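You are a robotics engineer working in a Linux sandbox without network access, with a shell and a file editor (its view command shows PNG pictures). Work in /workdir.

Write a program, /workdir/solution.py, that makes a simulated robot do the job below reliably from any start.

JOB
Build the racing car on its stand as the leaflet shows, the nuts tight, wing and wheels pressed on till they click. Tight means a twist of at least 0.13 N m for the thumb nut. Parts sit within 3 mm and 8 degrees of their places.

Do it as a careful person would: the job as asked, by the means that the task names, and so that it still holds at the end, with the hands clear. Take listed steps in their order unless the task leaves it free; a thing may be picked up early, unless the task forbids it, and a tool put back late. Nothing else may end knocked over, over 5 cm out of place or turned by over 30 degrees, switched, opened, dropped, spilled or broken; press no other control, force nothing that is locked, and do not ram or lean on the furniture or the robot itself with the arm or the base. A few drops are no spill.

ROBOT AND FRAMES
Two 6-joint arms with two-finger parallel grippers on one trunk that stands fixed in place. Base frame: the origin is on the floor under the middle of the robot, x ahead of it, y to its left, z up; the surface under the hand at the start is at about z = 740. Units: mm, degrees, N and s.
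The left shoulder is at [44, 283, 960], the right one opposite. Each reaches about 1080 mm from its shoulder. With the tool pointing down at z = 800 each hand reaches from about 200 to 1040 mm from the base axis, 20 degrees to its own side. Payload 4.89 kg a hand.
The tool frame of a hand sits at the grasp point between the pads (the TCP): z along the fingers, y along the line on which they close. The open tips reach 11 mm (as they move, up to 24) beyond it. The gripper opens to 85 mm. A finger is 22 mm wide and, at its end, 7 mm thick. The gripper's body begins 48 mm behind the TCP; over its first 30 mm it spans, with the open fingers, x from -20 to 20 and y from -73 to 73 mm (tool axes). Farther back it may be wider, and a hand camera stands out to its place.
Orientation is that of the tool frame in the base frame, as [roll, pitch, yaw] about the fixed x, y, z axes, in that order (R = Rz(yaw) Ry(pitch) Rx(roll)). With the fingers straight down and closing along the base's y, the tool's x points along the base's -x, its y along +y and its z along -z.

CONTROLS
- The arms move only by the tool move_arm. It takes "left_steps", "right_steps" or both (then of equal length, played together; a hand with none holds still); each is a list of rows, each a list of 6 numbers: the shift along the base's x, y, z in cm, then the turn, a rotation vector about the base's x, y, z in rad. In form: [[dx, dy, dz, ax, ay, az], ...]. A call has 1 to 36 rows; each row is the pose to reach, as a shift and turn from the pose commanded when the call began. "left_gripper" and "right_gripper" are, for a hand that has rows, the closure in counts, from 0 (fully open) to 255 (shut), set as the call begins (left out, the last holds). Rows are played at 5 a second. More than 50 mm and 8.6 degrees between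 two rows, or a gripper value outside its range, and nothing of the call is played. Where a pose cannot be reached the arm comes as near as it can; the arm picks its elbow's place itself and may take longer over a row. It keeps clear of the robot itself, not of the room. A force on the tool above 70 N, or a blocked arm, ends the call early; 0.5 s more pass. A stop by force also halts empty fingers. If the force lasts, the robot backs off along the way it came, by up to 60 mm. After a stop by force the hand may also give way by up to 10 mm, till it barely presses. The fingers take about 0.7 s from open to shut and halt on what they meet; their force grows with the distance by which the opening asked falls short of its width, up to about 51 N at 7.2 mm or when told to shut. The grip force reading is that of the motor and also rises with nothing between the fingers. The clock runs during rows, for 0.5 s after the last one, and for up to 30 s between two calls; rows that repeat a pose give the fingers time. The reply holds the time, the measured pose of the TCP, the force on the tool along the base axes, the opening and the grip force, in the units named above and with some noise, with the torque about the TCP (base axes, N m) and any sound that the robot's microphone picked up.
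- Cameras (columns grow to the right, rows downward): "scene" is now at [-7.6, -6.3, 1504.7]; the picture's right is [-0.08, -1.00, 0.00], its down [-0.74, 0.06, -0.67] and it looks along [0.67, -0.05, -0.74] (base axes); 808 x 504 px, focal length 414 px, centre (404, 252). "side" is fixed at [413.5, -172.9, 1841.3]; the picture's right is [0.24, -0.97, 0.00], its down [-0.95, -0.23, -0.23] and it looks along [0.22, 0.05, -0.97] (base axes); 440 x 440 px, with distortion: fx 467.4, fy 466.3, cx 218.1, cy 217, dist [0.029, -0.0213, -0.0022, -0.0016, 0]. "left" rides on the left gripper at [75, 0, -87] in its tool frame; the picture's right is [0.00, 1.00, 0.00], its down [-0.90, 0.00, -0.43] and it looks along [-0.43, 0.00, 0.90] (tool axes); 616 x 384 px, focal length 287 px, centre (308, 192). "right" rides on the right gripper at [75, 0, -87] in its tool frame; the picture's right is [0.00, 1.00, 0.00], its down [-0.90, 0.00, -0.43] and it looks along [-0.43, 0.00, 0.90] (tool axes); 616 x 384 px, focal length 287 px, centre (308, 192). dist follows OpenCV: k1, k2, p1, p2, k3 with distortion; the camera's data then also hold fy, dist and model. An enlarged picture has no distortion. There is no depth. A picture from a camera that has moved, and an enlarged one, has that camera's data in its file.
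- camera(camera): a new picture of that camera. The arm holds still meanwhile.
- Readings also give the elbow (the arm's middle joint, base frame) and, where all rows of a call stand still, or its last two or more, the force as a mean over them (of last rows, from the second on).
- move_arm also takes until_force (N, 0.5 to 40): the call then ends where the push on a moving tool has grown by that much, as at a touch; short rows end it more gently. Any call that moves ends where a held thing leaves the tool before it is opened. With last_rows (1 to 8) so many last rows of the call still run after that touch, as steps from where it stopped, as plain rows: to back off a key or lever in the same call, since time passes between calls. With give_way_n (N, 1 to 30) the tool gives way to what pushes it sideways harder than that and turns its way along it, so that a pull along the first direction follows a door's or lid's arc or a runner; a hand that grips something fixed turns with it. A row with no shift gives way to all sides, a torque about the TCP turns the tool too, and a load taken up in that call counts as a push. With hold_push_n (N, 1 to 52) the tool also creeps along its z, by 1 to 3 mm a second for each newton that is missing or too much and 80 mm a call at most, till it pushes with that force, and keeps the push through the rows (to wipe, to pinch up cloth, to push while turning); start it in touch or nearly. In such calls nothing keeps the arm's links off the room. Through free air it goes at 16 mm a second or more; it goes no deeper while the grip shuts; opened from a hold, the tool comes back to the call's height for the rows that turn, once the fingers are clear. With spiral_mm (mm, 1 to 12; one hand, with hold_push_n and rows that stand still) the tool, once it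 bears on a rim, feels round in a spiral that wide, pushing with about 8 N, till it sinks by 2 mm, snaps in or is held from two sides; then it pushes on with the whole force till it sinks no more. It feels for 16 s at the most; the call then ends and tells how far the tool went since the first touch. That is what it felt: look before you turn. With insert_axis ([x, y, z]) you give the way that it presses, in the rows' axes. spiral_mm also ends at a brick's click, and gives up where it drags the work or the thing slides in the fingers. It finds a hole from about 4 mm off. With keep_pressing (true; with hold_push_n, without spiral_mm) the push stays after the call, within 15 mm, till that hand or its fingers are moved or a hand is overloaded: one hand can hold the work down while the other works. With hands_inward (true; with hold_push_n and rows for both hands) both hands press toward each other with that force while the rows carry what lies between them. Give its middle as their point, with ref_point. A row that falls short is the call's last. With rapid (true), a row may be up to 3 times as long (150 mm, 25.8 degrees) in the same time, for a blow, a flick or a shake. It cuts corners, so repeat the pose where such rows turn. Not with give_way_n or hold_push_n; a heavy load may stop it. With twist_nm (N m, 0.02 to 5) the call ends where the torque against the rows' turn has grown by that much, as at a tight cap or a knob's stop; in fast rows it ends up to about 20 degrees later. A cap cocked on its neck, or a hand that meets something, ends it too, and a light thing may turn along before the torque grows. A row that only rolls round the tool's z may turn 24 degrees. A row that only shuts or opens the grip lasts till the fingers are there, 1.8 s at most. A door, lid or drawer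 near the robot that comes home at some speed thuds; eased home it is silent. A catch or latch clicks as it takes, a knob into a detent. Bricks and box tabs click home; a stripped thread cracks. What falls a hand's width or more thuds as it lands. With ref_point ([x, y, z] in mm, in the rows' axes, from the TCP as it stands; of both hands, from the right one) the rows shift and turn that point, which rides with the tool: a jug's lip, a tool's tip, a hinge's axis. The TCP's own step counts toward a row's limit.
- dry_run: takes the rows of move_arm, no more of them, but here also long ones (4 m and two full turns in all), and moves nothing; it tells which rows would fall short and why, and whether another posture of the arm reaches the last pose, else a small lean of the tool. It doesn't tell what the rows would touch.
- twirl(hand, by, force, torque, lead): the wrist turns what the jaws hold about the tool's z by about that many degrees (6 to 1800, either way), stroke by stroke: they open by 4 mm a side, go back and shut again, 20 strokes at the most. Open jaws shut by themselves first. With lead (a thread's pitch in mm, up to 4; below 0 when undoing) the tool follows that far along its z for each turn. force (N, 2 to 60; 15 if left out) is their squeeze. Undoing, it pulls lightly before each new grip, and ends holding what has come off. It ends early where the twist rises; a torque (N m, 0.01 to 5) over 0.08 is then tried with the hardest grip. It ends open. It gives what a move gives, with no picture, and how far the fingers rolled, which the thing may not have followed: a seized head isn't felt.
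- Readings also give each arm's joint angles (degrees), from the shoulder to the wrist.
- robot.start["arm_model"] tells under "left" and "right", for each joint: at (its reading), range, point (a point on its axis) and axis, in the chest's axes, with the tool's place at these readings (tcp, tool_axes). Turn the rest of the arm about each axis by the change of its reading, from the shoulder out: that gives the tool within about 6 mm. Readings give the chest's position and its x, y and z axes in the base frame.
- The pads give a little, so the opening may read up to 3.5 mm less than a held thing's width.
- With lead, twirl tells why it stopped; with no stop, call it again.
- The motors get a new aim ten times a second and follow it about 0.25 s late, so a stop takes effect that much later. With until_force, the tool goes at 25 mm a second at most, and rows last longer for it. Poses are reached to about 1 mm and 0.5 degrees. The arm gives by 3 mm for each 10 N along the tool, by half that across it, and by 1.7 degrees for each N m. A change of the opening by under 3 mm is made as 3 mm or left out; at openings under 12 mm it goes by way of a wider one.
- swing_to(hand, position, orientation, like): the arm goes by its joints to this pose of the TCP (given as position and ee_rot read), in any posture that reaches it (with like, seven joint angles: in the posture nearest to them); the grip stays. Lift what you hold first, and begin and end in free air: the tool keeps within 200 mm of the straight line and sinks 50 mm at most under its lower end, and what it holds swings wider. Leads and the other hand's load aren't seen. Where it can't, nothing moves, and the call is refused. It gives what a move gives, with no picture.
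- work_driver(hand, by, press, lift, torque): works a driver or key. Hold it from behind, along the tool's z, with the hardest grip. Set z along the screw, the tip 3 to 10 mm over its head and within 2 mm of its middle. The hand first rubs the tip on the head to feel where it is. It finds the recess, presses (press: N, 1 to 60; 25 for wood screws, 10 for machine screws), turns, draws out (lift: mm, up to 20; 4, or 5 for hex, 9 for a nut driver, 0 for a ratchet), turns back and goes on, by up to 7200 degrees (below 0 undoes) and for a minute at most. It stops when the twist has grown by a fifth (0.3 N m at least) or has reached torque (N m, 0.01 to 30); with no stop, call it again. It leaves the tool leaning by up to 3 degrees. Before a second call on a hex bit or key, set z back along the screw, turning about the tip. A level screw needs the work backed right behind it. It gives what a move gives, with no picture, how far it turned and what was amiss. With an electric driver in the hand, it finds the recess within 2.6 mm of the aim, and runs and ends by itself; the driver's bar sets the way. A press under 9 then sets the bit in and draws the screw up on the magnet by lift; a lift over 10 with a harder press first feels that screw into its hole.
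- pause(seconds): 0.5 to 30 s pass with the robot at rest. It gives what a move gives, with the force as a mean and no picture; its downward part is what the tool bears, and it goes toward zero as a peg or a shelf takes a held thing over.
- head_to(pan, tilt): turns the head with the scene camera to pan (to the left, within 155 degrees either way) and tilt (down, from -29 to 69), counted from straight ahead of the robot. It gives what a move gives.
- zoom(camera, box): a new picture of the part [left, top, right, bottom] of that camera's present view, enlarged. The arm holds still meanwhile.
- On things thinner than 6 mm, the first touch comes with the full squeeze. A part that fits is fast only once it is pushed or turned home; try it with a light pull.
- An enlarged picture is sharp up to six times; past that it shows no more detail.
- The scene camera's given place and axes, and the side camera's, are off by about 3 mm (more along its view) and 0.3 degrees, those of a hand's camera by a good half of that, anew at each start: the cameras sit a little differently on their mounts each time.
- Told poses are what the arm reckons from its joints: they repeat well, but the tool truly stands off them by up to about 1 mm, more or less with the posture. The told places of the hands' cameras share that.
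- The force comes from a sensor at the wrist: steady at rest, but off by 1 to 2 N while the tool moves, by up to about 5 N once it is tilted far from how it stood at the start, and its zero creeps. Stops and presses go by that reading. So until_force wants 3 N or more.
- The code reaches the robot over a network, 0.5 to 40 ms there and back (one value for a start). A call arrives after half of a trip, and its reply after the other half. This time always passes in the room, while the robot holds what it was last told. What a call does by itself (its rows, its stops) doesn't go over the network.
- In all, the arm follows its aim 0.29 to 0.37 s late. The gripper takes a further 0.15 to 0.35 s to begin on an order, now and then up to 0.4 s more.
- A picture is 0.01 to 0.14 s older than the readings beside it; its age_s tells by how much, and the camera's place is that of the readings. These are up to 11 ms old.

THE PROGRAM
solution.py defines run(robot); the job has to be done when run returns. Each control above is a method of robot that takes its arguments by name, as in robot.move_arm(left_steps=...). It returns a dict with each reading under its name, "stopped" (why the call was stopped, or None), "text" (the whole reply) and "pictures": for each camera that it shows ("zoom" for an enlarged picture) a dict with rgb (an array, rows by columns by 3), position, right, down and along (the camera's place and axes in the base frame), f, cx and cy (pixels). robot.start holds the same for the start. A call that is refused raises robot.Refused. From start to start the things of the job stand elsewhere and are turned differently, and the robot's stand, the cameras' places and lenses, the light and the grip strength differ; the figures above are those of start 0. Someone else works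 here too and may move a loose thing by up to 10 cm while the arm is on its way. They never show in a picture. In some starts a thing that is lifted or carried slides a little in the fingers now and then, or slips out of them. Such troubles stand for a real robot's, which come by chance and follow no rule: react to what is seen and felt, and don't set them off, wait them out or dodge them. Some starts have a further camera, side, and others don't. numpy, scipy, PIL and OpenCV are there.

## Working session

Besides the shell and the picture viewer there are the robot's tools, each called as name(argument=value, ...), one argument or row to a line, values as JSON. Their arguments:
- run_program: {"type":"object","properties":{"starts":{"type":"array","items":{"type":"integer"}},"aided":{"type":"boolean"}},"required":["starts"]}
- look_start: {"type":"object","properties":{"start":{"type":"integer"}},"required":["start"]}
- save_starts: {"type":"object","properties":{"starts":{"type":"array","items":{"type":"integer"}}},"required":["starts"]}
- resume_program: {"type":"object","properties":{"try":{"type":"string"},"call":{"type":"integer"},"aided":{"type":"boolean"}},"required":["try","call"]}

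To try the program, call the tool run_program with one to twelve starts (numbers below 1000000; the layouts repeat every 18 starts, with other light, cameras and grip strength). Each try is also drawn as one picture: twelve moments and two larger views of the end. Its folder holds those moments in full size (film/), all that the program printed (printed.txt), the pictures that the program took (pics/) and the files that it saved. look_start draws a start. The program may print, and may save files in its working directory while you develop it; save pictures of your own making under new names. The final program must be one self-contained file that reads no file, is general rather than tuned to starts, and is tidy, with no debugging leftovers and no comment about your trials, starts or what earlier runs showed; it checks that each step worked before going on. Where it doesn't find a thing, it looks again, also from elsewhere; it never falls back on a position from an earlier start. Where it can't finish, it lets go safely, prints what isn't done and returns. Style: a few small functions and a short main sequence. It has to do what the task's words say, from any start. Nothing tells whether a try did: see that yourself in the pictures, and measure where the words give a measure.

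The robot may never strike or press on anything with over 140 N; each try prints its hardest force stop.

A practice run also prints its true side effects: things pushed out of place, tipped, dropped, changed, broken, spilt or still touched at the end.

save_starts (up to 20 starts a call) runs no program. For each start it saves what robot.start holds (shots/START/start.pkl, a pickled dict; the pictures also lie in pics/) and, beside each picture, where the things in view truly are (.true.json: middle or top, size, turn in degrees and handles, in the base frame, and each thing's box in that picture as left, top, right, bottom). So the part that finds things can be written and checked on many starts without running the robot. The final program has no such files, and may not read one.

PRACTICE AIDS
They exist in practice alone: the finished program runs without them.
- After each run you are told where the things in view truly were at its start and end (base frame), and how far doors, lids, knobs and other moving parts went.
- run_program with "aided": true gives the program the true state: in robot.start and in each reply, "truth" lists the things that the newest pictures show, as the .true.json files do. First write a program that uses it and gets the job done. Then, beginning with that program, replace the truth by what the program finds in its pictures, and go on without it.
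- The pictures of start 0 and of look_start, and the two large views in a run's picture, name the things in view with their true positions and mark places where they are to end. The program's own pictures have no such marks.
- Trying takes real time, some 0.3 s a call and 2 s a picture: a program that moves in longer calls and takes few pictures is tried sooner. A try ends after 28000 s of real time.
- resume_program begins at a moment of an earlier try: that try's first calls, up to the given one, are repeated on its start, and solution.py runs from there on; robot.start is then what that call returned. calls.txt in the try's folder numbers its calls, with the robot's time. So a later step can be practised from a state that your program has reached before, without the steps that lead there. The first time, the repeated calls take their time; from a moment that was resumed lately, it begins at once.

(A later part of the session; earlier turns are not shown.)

```bash
cd /workdir; cat src/d_motion.py
```

```text
# ---------------------------------------------------------------- the arms

DOWN = turn("y", 180)


class Trouble(Exception):
    """A step did not go as planned."""


class Hopeless(Exception):
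    """The job cannot be finished."""


def posture(sign, tool):
    """The centres of the wrist's housings and its roll angle at a pose of the tool, or None out of reach."""
    shoulder, wrist = np.array([60, 420 * sign, 960]), apply(tool, (0, 0, -242))
    way = wrist - shoulder
    if np.hypot(*way[:2]) < 220:
        return None
    swing = np.arctan2(way[1], way[0]) + sign * np.arcsin(134 / np.hypot(*way[:2]))
    across = np.array([-np.sin(swing), np.cos(swing), 0])
    x, y, z = tool[:3, 2]
    link = np.array([-z * across[1], z * across[0], x * across[1] - y * across[0]])
    housing = wrist - 100 * unit(link)
    forearm = housing + 134 * sign * across
    roll = np.degrees(np.arctan2(link @ tool[:3, 1], -link @ tool[:3, 0]))
    if np.linalg.norm(link) < 0.45 or abs(roll) > 171 or not 230 < np.linalg.norm(forearm - shoulder) < 800:
        return None
    return np.array([wrist, housing, forearm]), roll


def straight(sign, start, goal, step):
    """Poses on the line to the goal, with the wrist rolling the way that its range allows; None out of reach."""
    relative = Rotation.from_matrix(start[:3, :3].T @ goal[:3, :3])
    quat = relative.as_quat(canonical=True)
    twist = 2 * np.arctan2(quat[2], quat[3])
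    swing = (relative * Rotation.from_rotvec((0, 0, -twist))).as_rotvec()
    move = goal[:3, 3] - start[:3, 3]
    for roll in (twist, twist - np.copysign(2 * np.pi, twist)):
        count = int(max(np.linalg.norm(move) / step, np.hypot(np.linalg.norm(swing), roll) / 0.14)) + 1
        poses = [shift(*move * k) @ start @ nudge([0, 0, 0, *swing * k]) @ nudge([0, 0, 0, 0, 0, roll * k])
                 for k in np.arange(1, count + 1) / count]
        postures = [posture(sign, pose) for pose in poses]
        before = posture(sign, start)
        if all(postures) and np.abs(np.diff([p[1] for p in [before or postures[0], *postures]])).max() < 90:
            return poses
    return None


def play(robot, paths, opening=None, **options):
    """Moves hands through poses that lie a row apart; returns the last reply."""
    for first in range(0, max(map(len, paths.values())), 36):
        for hand, poses in paths.items():
            steps = [gap(hand.aim, pose) for pose in poses[first:first + 36]]
            options[hand.side + "_steps"] = [np.r_[move / 10, spin].tolist() for move, spin in steps]
            if opening is not None:
                options[hand.side + "_gripper"] = int(round(255 * np.clip(1 - opening / WIDEST, 0, 1)))
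        reply = robot.move_arm(**options)
        for hand, poses in paths.items():
            hand.aim = poses[first:first + 36][-1]
            hand.read(reply)
        if reply["stopped"]:
            break
    return reply


class Hand:
    """One arm with its gripper and camera.

    `aim` is the commanded pose of the tool and `pose` the measured one. While it has a `load`, `hold` is the tool's
    pose in the frame of that thing. From among things, `way_out` is the free pose to draw back to.
    """

    def __init__(self, robot, side):
        self.robot, self.side, self.sign = robot, side, 1 if side == "left" else -1
        self.camera, self.mount = Camera(robot, side), CAMERA
        self.load = self.hold = self.width = self.way_out = self.idle_force = None
        self.clicked = False
        self.read(robot.start)
        self.aim = self.pose

    def read(self, reply):
        self.pose = shift(*reply[self.side + "_position"]) @ turn("xyz", reply[self.side + "_ee_rot"])
        self.opening = reply[self.side + "_opening"]
        self.force = np.array(reply.get(self.side + "_mean force", reply[self.side + "_contact_force"]))
        self.clicked |= any(sound in str(reply.get("heard")) for sound in ("snap", "click"))
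        if reply.get("stopped"):
            self.aim = self.pose

    def holds(self):
        return self.width - min(7, self.width / 2) < self.opening < self.width + 3

    def check_load(self, reply):
        if self.load and ("left the tool" in (reply["stopped"] or "") or not self.holds()):
            raise Trouble(f"the {self.load.kind.name} slipped out of the fingers")

    def follow(self, poses, opening=None):
        """Moves through poses in free air, and corrects the last one if need be."""
        for _ in range(2):
            reply = play(self.robot, {self: poses + poses[-1:]}, opening)
            self.check_load(reply)
            distance, angle = apart(self.pose, poses[-1])
            if reply["stopped"] or distance > 3 and np.linalg.norm(self.force) > 9:
                raise Trouble(f"the {self.side} arm met something")
            if distance < 3 and angle < 2:
                return
            self.aim = self.pose
            poses = self.line(poses[-1], 10)
        raise Trouble(f"the {self.side} arm did not arrive")

    def line(self, goal, step):
        poses = straight(self.sign, self.aim, goal, step)
        if poses is None:
            raise Trouble(f"the {self.side} arm cannot reach that far")
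        return poses

    def move(self, goal, step=20):
        self.follow(self.line(goal, step))

    def feel(self, goal, force, step):
        """Moves gently to the goal; returns whether it touched something on the way."""
        start, way = self.aim, unit(gap(self.aim, goal)[0])
        reply = play(self.robot, {self: self.line(goal, step)}, until_force=force)
        self.check_load(reply)
        if "on the row's line" in (reply["stopped"] or ""):
            self.aim = shift(*way * (way @ gap(start, self.pose)[0])) @ start
        return bool(reply["stopped"])

    def bring(self, goal, way):
        """Lines the load up with a pose near by, as seen along a way.

        The tool goes in steps of about a millimetre; what is left over is made up for by a slight tilt.
        """
        self.move(goal @ self.hold, 5)
        for _ in range(3):
            here = self.carried().pose
            miss = np.cross(way, np.cross(gap(here, goal)[0], way))
            steps, axis = np.where(np.abs(miss) > 0.8, miss, 0), self.pose[:3, 2]
            lever = axis @ gap(self.pose, here)[0]
            tilt = np.cross(axis, miss - steps) / lever
            if not steps.any() and np.linalg.norm(tilt) < max(0.2 / lever, 0.005):
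                return
            self.move(shift(*steps) @ self.aim @ nudge([0, 0, 0, *tilt @ self.aim[:3, :3]]))

    def grip(self, opening):
        play(self.robot, {self: [self.aim] * 5}, opening)

    def draw_back(self):
        if self.way_out is not None:
            self.move(self.way_out)
            self.way_out = None

    def look(self, *frames):
        """Lets the arm settle and takes a view for each frame of points, a whole picture for None."""
        self.read(self.robot.pause(seconds=0.5))
        if max(apart(self.aim, self.pose)) > 1.2:
            self.aim = self.pose
        return [self.camera.snap(self.pose @ self.mount, points) for points in frames]

    def calibrate(self):
        """Finds how the camera sits on its mount from where it sees the finger tips."""
        sights = []
        for opening in (12, 40, 85):
            self.grip(opening)
            view, = self.look(apply(self.pose, np.vstack([pads(85).corners, pads(12).corners])))
            sights.append((view, pads(self.opening), self.pose, False))
        self.mount = self.mount @ align(sights, self.pose, (0,) * 6, (2, 2, 3, 0.12, 0.15, 0.15))[1]

    def carried(self):
        return Thing(self.load.kind, self.pose @ inverse(self.hold))

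    def shapes(self):
        carried = [(self.load.kind.model, self.carried().pose)] if self.load else []
        return [(gripper(round(self.opening)), self.pose), *carried]
```

```bash
cd /workdir; cat src/e_parts.py src/f_bench.py
```

```text
# ---------------------------------------------------------------- the parts and their places

ONE_WAY = [np.eye(4)]
TWO_WAYS = [np.eye(4), turn("z", 180)]
UP = np.array([0.0, 0.0, 1.0])


SIDES, ENDS, BACK = (("x", 90), ("x", -90)), (("y", 90), ("y", -90)), (("x", 180),)


def any_way(axis):
    return [turn(axis, angle) for angle in range(0, 360, 15)]


@dataclass(eq=False)
class Kind:
    """A sort of part."""
    name: str
    model: Model
    colour: str             # the colour by which it is spotted
    twins: list             # turns that make no difference to it
    grips: list             # points to grip, each with the axis along which the fingers close and the width there
    tumbles: tuple          # turns from its usual way to lie to the other ones
    travel: float           # how far it slides into its place
    short: float = 0.0      # how much of that is left to do once it has been led in
    push: float = 3.0       # the force with which it is led in; more would tip the car or twist it in the fingers
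    snaps: bool = False     # whether it is pressed home from there before it is let go
    inward: tuple = (0, 0, -1)
    plain: float = 0.5      # the score from which it counts as plainly seen
    count: int = 1
    holder: Model = None    # what it stands in until it is taken

    def on_table(self, turned):
        return shift(z=-apply(turned, self.model.corners)[:, 2].min()) @ turned

    @cached_property
    def rests(self):
        """Its ways to lie, the usual one first, each as a pose over the table and the yaw after which it repeats."""
        poses = [shift(z=-(self.holder or self.model).low[2]), *(self.on_table(turn(*way)) for way in self.tumbles)]
        return [(pose, 360 // sum((pose @ twin)[2, :3] @ pose[2, :3] > 0.99 for twin in self.twins)) for pose in poses]

    def tumbled(self, pose):
        """By how many degrees a pose is off the usual way to lie."""
        return min(np.degrees(np.arccos(np.clip((pose @ twin)[2, 2], -1, 1))) for twin in self.twins)

    def leaning(self, rest):
        """Poses just over the table, level or on an edge, from which it falls into a rest."""
        yield shift(z=4) @ rest
        corners, middle = apply(rest, self.model.corners), apply(rest, self.model.middle)
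        foot = corners[corners[:, 2] < 1] - middle
        for angle, yaw in product((30, 45, 60), range(0, 360, 90)):
            leant = turn("zy", (yaw, angle))
            if apply(leant, foot)[:, 0].max() > 0.2 * np.linalg.norm(apply(leant, foot)[:, ::2], axis=1).max():
                yield shift(z=4) @ self.on_table(leant @ rest)

    @cached_property
    def holds(self):
        """The ways to hold it: the tool's pose in its frame, the width there, and how poor a hold that is."""
        holds = []
        for rank, (point, axis, width) in enumerate(self.grips):
            for lean, roll, aside, depth in product(range(0, 360, 15), (0, 180), (0, -7, 7), (9, 6, 3, 1, -1.5)):
                facing = turn("x", 90 * (axis == "z")) @ turn("zyz", (roll, 180 + lean, 90 * (axis == "x")))
                hold = shift(*point) @ facing @ shift(aside, 0, depth - tip(width))
                covers = depth + (6 - abs(aside) / 2) * abs(np.sin(np.radians(2 * lean))) >= 3
                if covers and not collide(self.model, np.eye(4), gripper(round(width + 4)), hold, 1.2):
                    holds.append((hold, width, 2 * (9 - depth) + 2 * abs(aside) + rank))
        return holds


@dataclass(eq=False)
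class Thing:
    """A part with its pose. It is `sure` once a hand has seen it there from near by."""
    kind: Kind
    pose: np.ndarray
    sure: bool = False

    @property
    def middle(self):
        return apply(self.pose, self.kind.model.middle)

    @property
    def bottom(self):
        return apply(self.pose, self.kind.model.corners)[:, 2].min()

    def holder(self):
        stands = self.kind.holder and abs(self.pose[2, 3] + self.kind.holder.low[2] - TABLE) < 2.5
        return [(self.kind.holder, self.pose)] if stands else []


chassis = Kind("chassis", CHASSIS, "dark", ONE_WAY, [((-12, -3.5, 48), "y", 20.1)], (("x", 0),), 3,
               plain=0.35, holder=STAND)
controller = Kind("controller", CONTROLLER, "red", TWO_WAYS,
                  [((0, 0, 13), "y", 25.8), ((0, 0, 13), "x", 29.9), ((0, 0, 11.4), "z", 22.7)],
                  (SIDES[0], ENDS[0], *BACK), 7, push=5.5)
receiver = Kind("receiver", RECEIVER, "yellow", ONE_WAY,
                [((0, 0, 12.5), "y", 21.7), ((0, 0, 12.5), "x", 29.7), ((0, 0, 9.3), "z", 18.6)],
                SIDES + ENDS + BACK, 7, push=5.5)
servo = Kind("servo", SERVO, "purple", ONE_WAY,
             [((0, 0, 19), "y", 15.8), ((0, 0, 16), "x", 33.9), ((0, 0, 8), "x", 33.9), ((13, 0, 13.75), "z", 27.5)],
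             (*SIDES, ("y", 90), ("y", -79)), 7, push=5)
motor = Kind("motor", MOTOR, "green", TWO_WAYS,
             [((0, 0, 21.5), "y", 44), *[((0, y, 13), "x", 26.1) for y in (0, -8, 8)]], SIDES[:1], 11.5)
battery = Kind("battery", BATTERY, "blue", TWO_WAYS,
               [*[((x, 0, 15), "y", 33.8) for x in (0, -28, 28)], ((0, 10, 11), "z", 22)], (SIDES[0], ENDS[0], *BACK),
               7, push=5.5)
strap = Kind("strap", STRAP, "orange", TWO_WAYS,
             [*[((x, 0, 11.5), "y", 11.6) for x in (0, -12, 12)], ((0, 0, 1.6), "y", 16), ((0, 3, 7.25), "z", 14.5),
              *[((x, 3, 1.6), "z", 3.2) for x in (-42, 42)]],
             (("x", 101), *BACK), 11, push=4.5)
nut = Kind("thumb nut", NUT, "yellow", any_way("z"), [((0, 0, z), "y", 18.9) for z in (7, 5)], (SIDES[0], *BACK), 8,
           short=3.7, push=4, count=2)
aerial = Kind("aerial", AERIAL, "pink", any_way("z"), [((0, 0, 104), "y", 4.4), ((0, 0, 27), "y", 9.8)],
              (("x", 91.5),), 16, plain=0.35, holder=BLOCK)
wing = Kind("wing", WING, "white", ONE_WAY,
            [((0, 0, 12.5), "y", 9.7), *[((5.3, y, 6), "x", 44.6) for y in (0, -30, 30)]],
            SIDES + ENDS[:1] + BACK, 10.2, short=2, snaps=True)
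bumper = Kind("bumper", BUMPER, "grey", TWO_WAYS,
              [((0, 0, 13), "x", 20), *[((0, s * 38.5, 15), "x", 20) for s in BOTH],
               *[((4, y, 8.2), "z", 16.4) for y in (0, -26, 26)]],
              ENDS[:1], 23, short=18)
wheel = Kind("wheel", WHEEL, "dark", any_way("y"), [((0, 0, 0), "x", 55.4), ((0, 0, 21), "y", 23.8)],
             (("x", 0), *SIDES), 15, short=4, push=5, snaps=True, inward=(0, 1, 0), count=4, holder=RACK)
# The easiest to tell come first, so that what they cover is not taken for one of the others.
KINDS = (wheel, battery, strap, wing, servo, motor, controller, aerial, receiver, nut, bumper)

# The leaflet's steps, with the seats in the chassis's frame.
STEPS = [(controller, shift(28, -25, 43)), (receiver, shift(-12, -25, 43)), (servo, shift(-56, -25, 43)),
         (motor, shift(70, 0, 44.5)), (battery, shift(-14, 24, 43)), (strap, shift(-14, 24, 65)),
         *[(nut, shift(x, y, 68.2)) for x, y in STUDS],
         (aerial, shift(69, -37, 43)), (wing, shift(124, 0, 89.8)), (bumper, shift(-128, 0, 43)),
         *[(wheel, shift(x, s * 67.4, 56) @ turn("z", 90 + s * 90)) for x in (100, -100) for s in BOTH]]


# ---------------------------------------------------------------- the bench and the ways over it

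class Bench:
    """All that is known of the work place."""

    def __init__(self, robot):
        self.robot, self.head = robot, Camera(robot, "scene")
        self.hands = Hand(robot, "left"), Hand(robot, "right")
        self.eye = None                     # the pose of the head's camera
        self.car = self.stand = None        # the chassis, and its pose when it is in its place
        self.fixtures = []                  # models and poses of what stays where it is
        self.loose, self.refuted = [], []   # parts on the table; sightings that were wrong
        self.fitted = []                    # kinds and seats of the parts on the car
        self.handled = set()                # the kinds of which a part may have tumbled
        self.tried = []                     # kinds and hands of the attempts that have gone wrong
        self.failed = []                    # poses of a tool at which a grasp has failed
        self.lenience = 0.0                 # by how much a sighting may fall short, once a search has found nothing

    def other(self, hand):
        return self.hands[hand is self.hands[0]]

    def place(self, kind, seat):
        return (self.stand if kind is chassis else self.car.pose) @ seat

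    def leave(self, thing):
        """Notes that a thing has left a hand; it has to be looked at again before it is taken."""
        thing.sure = False
        if thing is not self.car:
            self.loose.append(thing)

    def misplaced(self, slack, angle):
        """Whether the car has slid along its stand by more than the slack, or has left its bed between the cheeks."""
        along, *across = (inverse(self.stand) @ self.car.pose)[:3, 3]
        return abs(along) > slack or np.linalg.norm(across) > 2 or apart(self.stand, self.car.pose)[1] > angle

    def strapped(self):
        """Whether the car can be lifted by its strap."""
        return [kind for kind, _ in self.fitted].count(nut) == nut.count

    def occupied(self, seat):
        return any(apart(seat, taken)[0] < 1 for _, taken in self.fitted)

    def shapes(self, without=None):
        """The models and poses of everything but the hands, what they hold, and one thing."""
        held = [without, *(hand.load for hand in self.hands)]
        things = [thing for thing in (self.car, *self.loose) if thing and thing not in held]
        return (self.fixtures + [(thing.kind.model, thing.pose) for thing in things]
                + [shape for thing in self.loose for shape in thing.holder()]
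                + [(kind.model, self.car.pose @ seat) for kind, seat in self.fitted])

    def blockers(self, without=None):
        """What may hide a thing from a camera."""
        shapes = [shape for shape in self.shapes(without) if shape[0] not in (RACK, BLOCK)]
        return shapes + [shape for hand in self.hands for shape in hand.shapes()]

    def obstacles(self, hand, without=None):
        """What a hand must keep clear of. The other hand counts if it is at work; otherwise it makes room."""
        other = self.other(hand)
        busy = other.load or other.way_out is not None
        return self.shapes(without) + ([*other.shapes(), (BULK, other.pose)] if busy else [])

    def missing(self, kind):
        known = [thing.kind for thing in (*self.loose, *(hand.load for hand in self.hands)) if thing]
        return kind.count - (known + [fitted for fitted, _ in self.fitted]).count(kind)


def moving_shapes(tool, opening, carried=None):
    """The models and poses of a hand; `carried` is the model of its load and the tool's pose in that model's frame."""
    load = [(carried[0], tool @ inverse(carried[1]))] if carried else []
    return [(gripper(round(opening)), tool), (BULK, tool), *load]


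def free(hand, tool, opening, obstacles, margin, carried=None):
    """Whether a hand can be at a pose."""
    joints, moving = posture(hand.sign, tool), moving_shapes(tool, opening, carried)
    if joints is None or joints[0][:, 2].min() < TABLE + 75:
        return False
    if min(apply(pose, model.corners)[:, 2].min() for model, pose in moving[:2]) < TABLE + 1.2:
        return False
    for model, pose in obstacles:
        if any(collide(*shape, model, pose, margin) for shape in moving):
            return False
        if model.reach > 55 and model.distance(apply(inverse(pose), joints[0])).min() < 62:
            return False
    return True


def free_line(hand, start, goal, opening, obstacles, margin, carried=None):
    poses = straight(hand.sign, start, goal, 10 + 2 * margin)
    return poses is not None and all(free(hand, pose, opening, obstacles, margin, carried) for pose in poses)


def strain(hand, tool):
    """How awkward a pose is for an arm; upright, near and with the wrist in mid range is easiest."""
    joints = posture(hand.sign, tool) if tool[2, 2] < -0.45 else None
    stretch = np.linalg.norm(joints[0][2, :2] - (60, 420 * hand.sign)) if joints else 0
    if stretch < 230:
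        return np.inf
    return np.degrees(np.arccos(min(-tool[2, 2], 1))) + 0.03 * abs(joints[1]) + 0.03 * stretch


def route(bench, hand, goal, opening):
    """Poses that lead up, across and down to the goal, clear of everything."""
    carried = (hand.load.kind.model, hand.hold) if hand.load else None
    width = hand.opening if hand.load else opening
    # A part that has just fallen cannot be where the hand is.
    guessed = next((thing for thing in bench.loose if not thing.sure and collide(
        thing.kind.model, thing.pose, gripper(round(width)), hand.aim, 2)), None)
    obstacles = bench.obstacles(hand, guessed)

    def raised(tool, height):
        lowest = min(apply(pose, model.corners)[:, 2].min() for model, pose in moving_shapes(tool, 0, carried))
        return shift(z=max(0, TABLE + height - lowest)) @ tool

    beside = [shift(x, y * hand.sign) @ goal for x, y in ((-20, 150), (-20, -150), (-200, 0))]
    detours = [], *([pose] for pose in beside), [shift(520, 150 * hand.sign, TABLE + 330) @ DOWN]
    for detour, height in product(detours, (70, 105, 140, 180, 230, 300)):
        corners = [hand.aim, *(raised(pose, height) for pose in (hand.aim, *detour, goal)), goal]
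        legs = list(zip(corners, corners[1:], [1, *[12] * (len(detour) + 1), 1]))
        legs = [leg for leg in legs if max(apart(*leg[:2])) > 0.01]
        if all(free_line(hand, start, end, width, obstacles, margin, carried) for start, end, margin in legs):
            return [pose for start, end, _ in legs for pose in straight(hand.sign, start, end, 45) + [end]] or [goal]
    raise Trouble(f"the {hand.side} arm finds no free way")


def park(bench, hand):
    """Takes an idle hand out of the other's way and out of the head's view."""
    home = shift(400, 520 * hand.sign, TABLE + 360) @ DOWN
    if not hand.load and hand.way_out is None and apart(hand.aim, home)[0] > 20:
        hand.follow(route(bench, hand, home, hand.opening))


def travel(bench, hand, goal, opening=None):
    park(bench, bench.other(hand))
    hand.draw_back()
    if opening is not None and opening < hand.opening - 3:
        hand.grip(opening)
    hand.follow(route(bench, hand, goal, max(hand.opening, opening or 0)), opening)


@dataclass
class Grasp:
    """A way to take a thing and to put it down again."""
    hand: Hand
    hold: np.ndarray        # the tool's pose in the thing's frame
    width: float
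    tool: np.ndarray        # the tool's pose as it grips
    way_out: np.ndarray     # its pose before and after that
    goal: np.ndarray        # the thing's pose at the end


def way_out(hand, tool, opening, obstacles, carried=None):
    """A free pose that lies a straight move away from a pose among things, or None."""
    level = unit(tool[:3, 2] * (-1, -1, 0))
    for way in (UP, -tool[:3, 2], level + 0.12 * UP)[:1 if tool[2, 2] < -0.99 else 3]:
        goal = shift(*55 * way) @ tool
        if strain(hand, goal) < np.inf and free_line(hand, tool, goal, opening, obstacles, 1.5, carried):
            return goal
    return None


def outward(kind, pose, distance):
    """The pose of a part that stands this far out of its place."""
    return pose @ shift(*-distance * np.array(kind.inward))


def suits_seat(kind, hold):
    """Whether a part can be fitted in this hold.

    No finger may lie across its way, a nut must turn with the wrist, and the wing must not hide the car.
    """
    return not (abs(hold[:3, 1] @ kind.inward) > 0.5 or kind is nut and np.abs(hold[:2, 2:]).max() > 0.01
                or kind is wing and (hold @ CAMERA)[0, 3] > 30)


def arrival(hand, kind, hold, width, goal, obstacles, seated):
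    """The goal, turned as suits the arm, if a part so held can be brought there and let go; otherwise None."""
    for pose in sorted((goal @ twin for twin in kind.twins), key=lambda pose: strain(hand, pose @ hold)):
        end, hover = pose @ hold, shift(z=30) @ pose @ hold
        if strain(hand, end) == np.inf or seated and not suits_seat(kind, hold):
            break
        if seated:
            end = outward(kind, pose, 0 if kind.snaps else kind.short) @ hold
            hover = outward(kind, pose, kind.travel + 12) @ hold
        if (abs(end[2, 1]) < 0.55 and free(hand, end, width + 4, obstacles, 1.5)
                and way_out(hand, end, width + 4, obstacles) is not None
                and free_line(hand, hover, shift(z=30) @ hover, width, obstacles, 1.5, (kind.model, hold))):
            return pose
    return None


def grips_on(bench, thing, hands, indices):
    """The ways to put holds on a thing, the easiest first: the cost, the hand, the hold's index and the tool's pose."""
    kind, options = thing.kind, []
    for hand, index, twin in product(hands, indices, kind.twins):
        hold, _, poorness = kind.holds[index]
        tool = thing.pose @ twin @ hold
        failures = bench.tried.count((kind, hand)) + 3 * sum(
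            np.linalg.norm(tool - other) < 5 and abs(tool[:3, 1] @ other[:3, 1]) > 0.9 for other in bench.failed)
        options.append((poorness + strain(hand, tool) + 25 * failures, hand, index, tool))
    return sorted((option for option in options if option[0] < np.inf), key=lambda option: option[0])


def departure(hand, thing, index, tool, obstacles):
    """The way out with a thing from a pose at which it is gripped, or None if there is no room to take it so."""
    model, (hold, width, _) = thing.kind.model, thing.kind.holds[index]
    if not (free(hand, tool, width + 8, obstacles, 2) and free(hand, tool, width, [], 0)):
        return None
    # A thing lifts freely off what it stands in or leans against.
    untouched = [shape for shape in obstacles if not collide(model, thing.pose, *shape, 2)]
    return way_out(hand, tool, width + 8, untouched, (model, hold))


def plan_grasp(bench, thing, goals, hands, seated=False):
    """The easiest grasp with which a thing gets to the first of the goals that can be had, or None."""
    kind, options = thing.kind, grips_on(bench, thing, hands, range(len(thing.kind.holds)))
    obstacles = {hand: bench.obstacles(hand, thing) for hand in hands}

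    @cache
    def exit_pose(rank):
        _, hand, index, tool = options[rank]
        return departure(hand, thing, index, tool, obstacles[hand])

    for wish in goals:
        best, least, endings = None, np.inf, {}
        for rank, (cost, hand, index, tool) in enumerate(options):
            hold, width, _ = kind.holds[index]
            if cost + 20 >= least or not seated and exit_pose(rank) is None:
                continue
            if (hand, index) not in endings:
                endings[hand, index] = arrival(hand, kind, hold, width, wish, obstacles[hand], seated)
            goal = endings[hand, index]
            if goal is not None and cost + strain(hand, goal @ hold) < least and exit_pose(rank) is not None:
                best, least = Grasp(hand, hold, width, tool, exit_pose(rank), goal), cost + strain(hand, goal @ hold)
        if best:
            return best
    return None


def offers(bench, thing, hand, point, wanted):
    """Different grasps with which a hand leans to its own side and shows a thing at a point for the wanted hold."""
    kind, obstacles, offered = thing.kind, bench.shapes(thing), []
    for _, _, index, tool in grips_on(bench, thing, [hand], range(len(kind.holds))):
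        hold, width, _ = kind.holds[index]
        if any(np.less(apart(tool, earlier), (6, 20)).all() for earlier in offered):
            continue
        if (exit_pose := departure(hand, thing, index, tool, obstacles)) is not None:
            offered.append(tool)
            for lean in (45, 60):
                ways = [turn("zx", (roll, -lean * hand.sign)) @ DOWN @ inverse(hold) for roll in range(0, 360, 15)]
                way = min(ways, key=lambda way: min((way @ twin @ wanted)[2, 2] for twin in kind.twins))
                goal = shift(*point - apply(way, kind.model.middle)) @ way
                if strain(hand, goal @ hold) < np.inf and free(hand, goal @ hold, width, obstacles, 12):
                    yield Grasp(hand, hold, width, tool, exit_pose, goal)


def plan_handover(bench, thing, goal, hand, point):
    """The grasps with which the other hand takes a tumbled thing and this one takes it over for its seat, or None."""
    kind, obstacles = thing.kind, bench.shapes(thing)
    endings = {index: pose for index, (hold, width, poorness) in enumerate(kind.holds)
               if poorness < 23 and (pose := arrival(hand, kind, hold, width, goal, obstacles, True)) is not None}
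    if not endings:
        return None
    best = min(endings, key=lambda index: kind.holds[index][2] + strain(hand, endings[index] @ kind.holds[index][0]))
    for first in islice(offers(bench, thing, bench.other(hand), point, kind.holds[best][0]), 30):
        offered = first.goal @ first.hold
        giver = moving_shapes(offered, first.width + 8)
        for _, _, index, tool in grips_on(bench, Thing(kind, first.goal), [hand], endings):
            hold, width, _ = kind.holds[index]
            if not free(hand, tool, width + 8, giver, 4):
                continue
            way_in = way_out(hand, tool, width + 8, [*obstacles, *giver, (kind.model, first.goal)])
            taker = moving_shapes(tool, width, (kind.model, inverse(first.goal) @ tool))
            if way_in is not None and way_out(first.hand, offered, first.width + 4, taker) is not None:
                return first, Grasp(hand, hold, width, tool, way_in, endings[index])
    return None


def plan_drag(bench, thing):
    """A hand, poses for its shut fingers on the way to a thing and just over it, and a shift into the open; or None."""
    model, shapes = thing.kind.model, bench.shapes(thing)

    def room(move, margins):
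        return sum(not any(collide(model, move @ thing.pose, *shape, margin) for shape in shapes) for margin in margins)

    moves = [shift(*apply(turn("z", yaw), (45, 0, 0))) for yaw in range(0, 360, 20)]
    moves = [move for move in moves if all(room(shift(*share * move[:3, 3]), [-2]) for share in (0.1, 0.3, 0.6))]
    moves = sorted(moves, key=lambda move: -room(move, range(0, 60, 4)))[:4]
    for lean, move, yaw, roll in product((0, 20, 40, 55), moves, range(0, 360, 30), range(0, 360, 90)):
        tool = shift(*thing.middle) @ turn("zyz", (roll, lean, yaw)) @ DOWN @ shift(z=-tip(0))
        hand = min(bench.hands, key=lambda hand: strain(hand, tool))
        while collide(gripper(0), tool, model, thing.pose, 3):
            tool = shift(z=1) @ tool
        if strain(hand, tool) < np.inf and free_line(hand, shift(z=-3) @ tool, move @ tool, 0, shapes, 2):
            ways = [way_out(hand, pose, 0, shapes) for pose in (tool, move @ tool)]
            if all(way is not None for way in ways):
                return hand, ways[0], tool, move
    return None


def viewpoint(bench, thing, earlier=()):
    """The hand and the pose of its tool from which a thing shows best, well to the side of the earlier views."""
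    model, options = thing.kind.model, []
    points, shapes = apply(thing.pose, model.points[::len(model.points) // 40 + 1]), bench.shapes(thing)
    hands = [hand for hand in bench.hands if not hand.load and hand.way_out is None]
    for yaw, lean in product(range(0, 360, 30), (10, -5, -20, -35)):
        tool = turn("yz", (lean, yaw)) @ DOWN
        along = (tool @ CAMERA)[:3, 2]
        eye = thing.middle - along * (190 + model.reach)
        tool = shift(*eye - (tool @ CAMERA)[:3, 3]) @ tool
        hidden = np.any([shape.hides(apply(inverse(pose), eye), apply(inverse(pose), points)) for shape, pose in shapes
                         if shape not in (RACK, BLOCK)], axis=0)
        # Which way round a thing lies is told by its top, or by either face of a wheel.
        facing = abs(along @ thing.pose[:3, 1]) if thing.kind is wheel else max(-along @ thing.pose[:3, 2], 0)
        same = any(view.pose[:3, 2] @ along > 0.85 for view in earlier)
        cost = 150 * (hidden.mean() + max(0, 0.45 - facing) + same)
        options += [(cost + strain(hand, tool) + 0.05 * apart(hand.aim, tool)[1] + 0.02 * apart(hand.aim, tool)[0],
                     hand, tool) for hand in hands]
    for cost, hand, tool in sorted(options, key=lambda option: option[0]):
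        if cost < np.inf and free_line(hand, shift(z=40) @ tool, tool, WIDEST, bench.obstacles(hand), 12):
            with suppress(Trouble):
                route(bench, hand, tool, WIDEST)
                return hand, tool
    raise Trouble(f"no hand can get a look at the {thing.kind.name}")
```

```bash
cd /workdir; cat src/g_finding.py
```

```text
# ---------------------------------------------------------------- finding things

def find_car(bench):
    """Finds the chassis with the head's camera, sets both hands' cameras up over it and measures it."""
    for hand in bench.hands:
        park(bench, hand)
    told = bench.head.first
    bench.eye = shift(*told["position"])
    bench.eye[:3, :3] = Rotation.from_matrix(np.c_[told["right"], told["down"], told["along"]]).as_matrix()
    scene = bench.head.snap(bench.eye)
    rests = [(np.eye(4), 360)]
    sightings = [recognise([scene], CHASSIS, "dark", (x, y, TABLE), rests, 50)
                 for x, y, _ in colour_spots(scene, "dark", 50, 90, 10)]
    for _, seed in ranked(sightings)[:3]:
        poses = [pose for hand in bench.hands if (pose := meet_car(bench, hand, seed)) is not None]
        if len(poses) == 2:
            break
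    else:
        raise Trouble("the chassis was not found")
    bench.stand, bench.car = poses[1], Thing(chassis, poses[1], True)
    seen = measure([scene], CHASSIS, bench.stand, (5, 5, 0, 0, 0, 0.3))[0]
    bench.eye = scene.pose = bench.stand @ inverse(seen) @ bench.eye
    leaflet = likeness(scene.behind([(CHASSIS, bench.stand)]), LEAFLET, "white", [bench.stand], 150)[0][1]
    leaflet = bench.stand @ shift(y=(inverse(bench.stand) @ leaflet)[1, 3])
    bench.fixtures = [(STAND, bench.stand), (LEAFLET, measure([scene], LEAFLET, leaflet, (0, 15, 0, 0, 0, 0))[0])]


def meet_car(bench, hand, seed):
    """The pose of the chassis as a hand sees it near the seed, or None."""
    travel(bench, hand, shift(*seed[:2, 3] - (20, 0), TABLE + 220) @ DOWN, WIDEST)
    view, = hand.look(None)
    hand.calibrate()
    view, = hand.look(None)
    view = view.behind(hand.shapes())
    score, pose = recognise([view], CHASSIS, "dark", seed[:3, 3], [(np.eye(4), 360)], 50)
    pose = measure([view], CHASSIS, pose, (2, 2, 1, 0, 0, 1))[0]
    return pose if score > 0.45 else None


def head_views(bench):
    """Enlarged views from the head of all the table round the stand."""
    for hand in bench.hands:
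        park(bench, hand)
    tiles = [[(x + dx, y + dy, 20) for dx in (-190, 190) for dy in (-250, 250)]
             for x in (-160, 140) for y in (-190, 190)]
    return [bench.head.snap(bench.eye, apply(bench.stand, tile)) for tile in tiles]


def clashes(bench, thing, pose, depth):
    """Whether a thing at this pose would lie deeper than this inside something else."""
    return any(collide(thing.kind.model, pose, model, where, -6 if model in (STAND, LEAFLET, CHASSIS) else -depth)
               or model.reach < 80 and apart(pose, where)[0] < 8
               for model, where in bench.shapes(thing) if model not in (RACK, BLOCK))


def needed(bench, thing):
    """The score from which a sighting counts; what lies far out may well belong to other work."""
    return thing.kind.plain - bench.lenience + max(0, np.abs(thing.middle - bench.stand[:3, 3]).max() - 370) / 600


def spot(bench, views, kind, rests):
    """Adds the best sightings of a kind to the loose things, as far as some are missing."""
    sightings, blockers = [], bench.blockers()
    height, size = apply(rests[0][0], kind.model.middle)[2], int(np.clip(kind.model.reach, 24, 45))
    underside = kind.model.solids[0].colour if len(rests) > 1 else None
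    for view, colour in product((view.behind(blockers) for view in views), {kind.colour, underside} - {None}):
        sightings += [recognise([view], kind.model, kind.colour, (x, y, TABLE), rests, 0.5 * kind.model.reach + 6)
                      for x, y, _ in colour_spots(view, colour, height, size, kind.count + 4)]
    for surplus, pose in ranked((score - 0.8 * needed(bench, Thing(kind, pose)), pose) for score, pose in sightings):
        thing = Thing(kind, pose)
        wrong = any(other.kind is kind and np.linalg.norm(other.middle - thing.middle) < 20 for other in bench.refuted)
        if surplus > 0 and bench.missing(kind) and not (wrong or clashes(bench, thing, pose, 2)):
            bench.loose.append(thing)


def look_at(bench, thing, earlier=()):
    """A close view of a thing from the best side that has not been tried."""
    hand, tool = viewpoint(bench, thing, earlier)
    travel(bench, hand, tool, WIDEST)
    view, = hand.look(around(thing.middle, 1.3 * thing.kind.model.reach + 30))
    return view.behind(bench.blockers(thing))


def look_closer(bench, thing, views):
    """Settles how a thing that has been moved lies: a chassis may lean, and a box on its side hide its marks."""
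    if thing is bench.car:
        sight_chassis(thing, views)
    for _ in range(3):
        thing.pose = way_round(views, thing.kind.model, thing.pose)
        top = thing.pose[:3, 2]
        if len(thing.kind.model.bodies) > 1 or top[2] < -0.7 or any(view.pose[:3, 2] @ top < -0.35 for view in views):
            return
        views = [*views, look_at(bench, thing, views)]


def confirm(bench, thing):
    """Has a hand measure a loose thing, and forgets it if it is not there.

    A thing that may have tumbled, or that is hard to make out, is looked at from more than one side.
    """
    kind, handled = thing.kind, thing.kind in bench.handled
    looks, rests = (kind.model, kind.colour), kind.rests if handled else kind.rests[:1]
    views, matches = [look_at(bench, thing)] if handled else [], []
    slack, least = 110 if kind is chassis else 25 + 0.3 * kind.model.reach, needed(bench, thing)
    while len(views) < 3 and (not matches or 0.2 < matches[0][0] < least + 0.1):
        views.insert(0, look_at(bench, thing, views))
        latest = views[:1 + handled]
        matches = ranked([*matches, recognise(latest, *looks, (*thing.middle[:2], TABLE), rests, slack),
                          verdict(latest, *looks, thing.pose)])
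    if handled and kind is not chassis and matches[0][0] < least + 0.1:
        score, pose = recognise_askew(views[:2], *looks, thing.pose, slack)
        if not clashes(bench, thing, pose, 5) and Thing(kind, pose).bottom > TABLE - 3:
            matches = ranked([*matches, (score - 0.05, pose)])
    if matches[0][0] > least:
        thing.pose, thing.sure = matches[0][1], True
        if handled:
            look_closer(bench, thing, views)
    elif thing is bench.car:
        raise Trouble("the chassis cannot be found")
    else:
        bench.loose.remove(thing)
        bench.refuted.append(thing)


def inspect(bench):
    """Has a hand look at each thing whose pose is in doubt."""
    while doubtful := [thing for thing in (bench.car, *bench.loose) if not thing.sure]:
        confirm(bench, max(doubtful, key=lambda thing: (thing.kind is aerial, -thing.middle[1])))


def take_stock(bench, views):
    """Looks for all that is missing in these views; returns whether everything is accounted for."""
    for tumbled in (False, True):
        for _ in range(3):
            for kind in KINDS:
                if bench.missing(kind) and (kind in bench.handled or not tumbled):
                    spot(bench, views, kind, kind.rests[1:] if tumbled else kind.rests[:1])
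            refuted = len(bench.refuted)
            inspect(bench)
            if len(bench.refuted) == refuted:
                break
    return not any(map(bench.missing, KINDS))


def sweep(bench):
    """Whole views from the hands, one after the other, that take in the table round the stand."""
    for (x, y, yaw), side in product(((-30, 170, -90), (-260, 80, 0), (60, 300, 0), (-200, 300, 0)), BOTH):
        hand = bench.hands[side < 0]
        tool = shift(*bench.stand[:2, 3] + (x, y * side), TABLE + 200) @ turn("z", yaw * side) @ DOWN
        if not hand.load and free(hand, tool, WIDEST, bench.obstacles(hand), 15):
            travel(bench, hand, tool, WIDEST)
            yield hand.look(None)


def survey(bench, most=None):
    """Looks from one place after another until everything is accounted for; returns whether it is."""
    bench.refuted.clear()
    return any(take_stock(bench, views) for views in chain([head_views(bench)], islice(sweep(bench), most)))


def search_car(bench, kind):
    """Looks from two sides for a part that may have fallen on the car."""
    views = []
    while len(views) < 2 and bench.missing(kind):
        views.append(look_at(bench, bench.car, views))
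        alike = [shape for shape in views[-1].blockers if any(solid.colour == kind.colour for solid in shape[0].solids)]
        for point in colour_spots(views[-1].behind(alike), kind.colour, 60, 30, 6):
            if bench.missing(kind) and (np.abs(apply(inverse(bench.car.pose), point)[:2]) < (160, 80)).all():
                bench.loose.append(Thing(kind, shift(*point - kind.model.middle)))
                inspect(bench)


def search(bench, kind):
    """The loose things of a kind; any that is missing is looked for in all ways to lie, on the table and the car."""
    inspect(bench)
    for lenience in (0, 0.06, 0.12):
        if bench.missing(kind):
            bench.lenience = max(bench.lenience, lenience)
            bench.handled.add(kind)
            survey(bench, 0)
            search_car(bench, kind)
        if bench.missing(kind):
            survey(bench)
        if things := [thing for thing in bench.loose if thing.kind is kind]:
            return things
    raise Hopeless(f"the {kind.name} cannot be found")


def sight_load(hand, views):
    """Measures how the hand holds its load: much as it was taken, unless a slide along the fingers fits better."""
    views, pivot = [view.behind(hand.shapes()) for view in views], hand.pose @ shift(z=tip(hand.width) - 5)
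    model, known, slack = hand.load.kind.model, hand.carried().pose, (0.4, 0.4, 1, 0.3, 2, 0.3)
    pose, share = measure(views, model, known, (0.8, 0.4, 0.3, 0.3, 1, 0.3), pivot)
    for slide, spread, doubt in ((2.5, slack, 0.003), (5, slack, 0.03), (-2.5, slack, 0.03),
                                 (0, (4, 0.5, 4, 0.5, 6, 0.5), 0.1)):
        slid, better = measure(views, model, shift(*slide * pivot[:3, 2]) @ known, spread, pivot)
        if better > share + doubt and apart(inverse(slid) @ pivot, inverse(pose) @ pivot)[0] > 1.6:
            pose, share = slid, better
    hand.hold = inverse(pose) @ hand.pose
    return share


def sight_chassis(car, views):
    """Measures the chassis, which may have slid along its stand or have ridden up on a cheek.

    The fewer edges show, the better either has to fit to be believed.
    """
    pose = level = shift(*car.pose[:3, 3]) @ turn("z", heading(car.pose))
    doubt, share = 8 / (1 + sum(len(view.visible(CHASSIS, level)) for view in views)), 0
    for slide in sorted(range(-40, 41, 5), key=abs):
        if abs(slide) <= 10 or share < 0.4:
            slid, better = measure(views, CHASSIS, level @ shift(slide), (2, 1, 0.7, 0.1, 0.1, 0.8))
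            if better > share + doubt * bool(slide):
                pose, share = slid, better
    tilted, better = measure(views, CHASSIS, pose, (1, 1, 1.5, 2, 2, 0.7))
    if better > share + doubt + 0.015 and apart(tilted, pose)[1] > 0.9:
        pose, share = tilted, better
    car.sure = share > 0.3
    if not car.sure:
        raise Trouble("the car is not where it should be")
    car.pose = pose


def sight_car(bench, hand, *frames):
    """Measures the chassis anew, and the hand's load; returns the views."""
    views = [view.behind(bench.blockers()) for view in hand.look(*frames)]
    if hand.load is not bench.car:
        sight_chassis(bench.car, views)
    if hand.load:
        sight_load(hand, views)
    return views


def free_spots(bench, kind, ways, most):
    """Poses in which a thing can be left on bare table: so many for each of these ways to lie, the handiest first."""
    view = bench.head.snap(bench.eye).behind(bench.blockers())
    wood = view.from_above(coloured(view.rgb, "wood"), TABLE_GRID) > 0.5
    # The table's front face looks like more table top.
    wood = cv2.medianBlur(np.uint8(wood & np.roll(wood, 12, axis=1)), 5)
    room = 3 * cv2.distanceTransform(wood, cv2.DIST_L2, 5)
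    shapes, margin = bench.shapes() + [(CHASSIS, bench.stand)], 20 if kind is chassis else 32
    places = sorted(product(range(-380, 40, 20), range(-320, 321, 20)), key=lambda p: np.hypot(p[0] + 150, 0.8 * p[1]))

    def roomy(pose):
        cells = np.int32((apply(pose, kind.model.points)[:, :2] - TABLE_GRID[0, 0, :2]) / 3)
        cells = np.clip(cells, 0, np.array(room.shape[::-1]) - 1)
        return (room[cells[:, 1], cells[:, 0]].min() > margin - 8
                and not any(collide(kind.model, pose, *shape, margin) for shape in shapes))

    for way in ways:
        poses = (shift(*bench.stand[:2, 3] + place, TABLE) @ turn("z", yaw) @ way
                 for place, yaw in product(places, (0, 90, -90, 180, 45, -45, 135, -135)))
        yield from islice(filter(roomy, poses), most)
```

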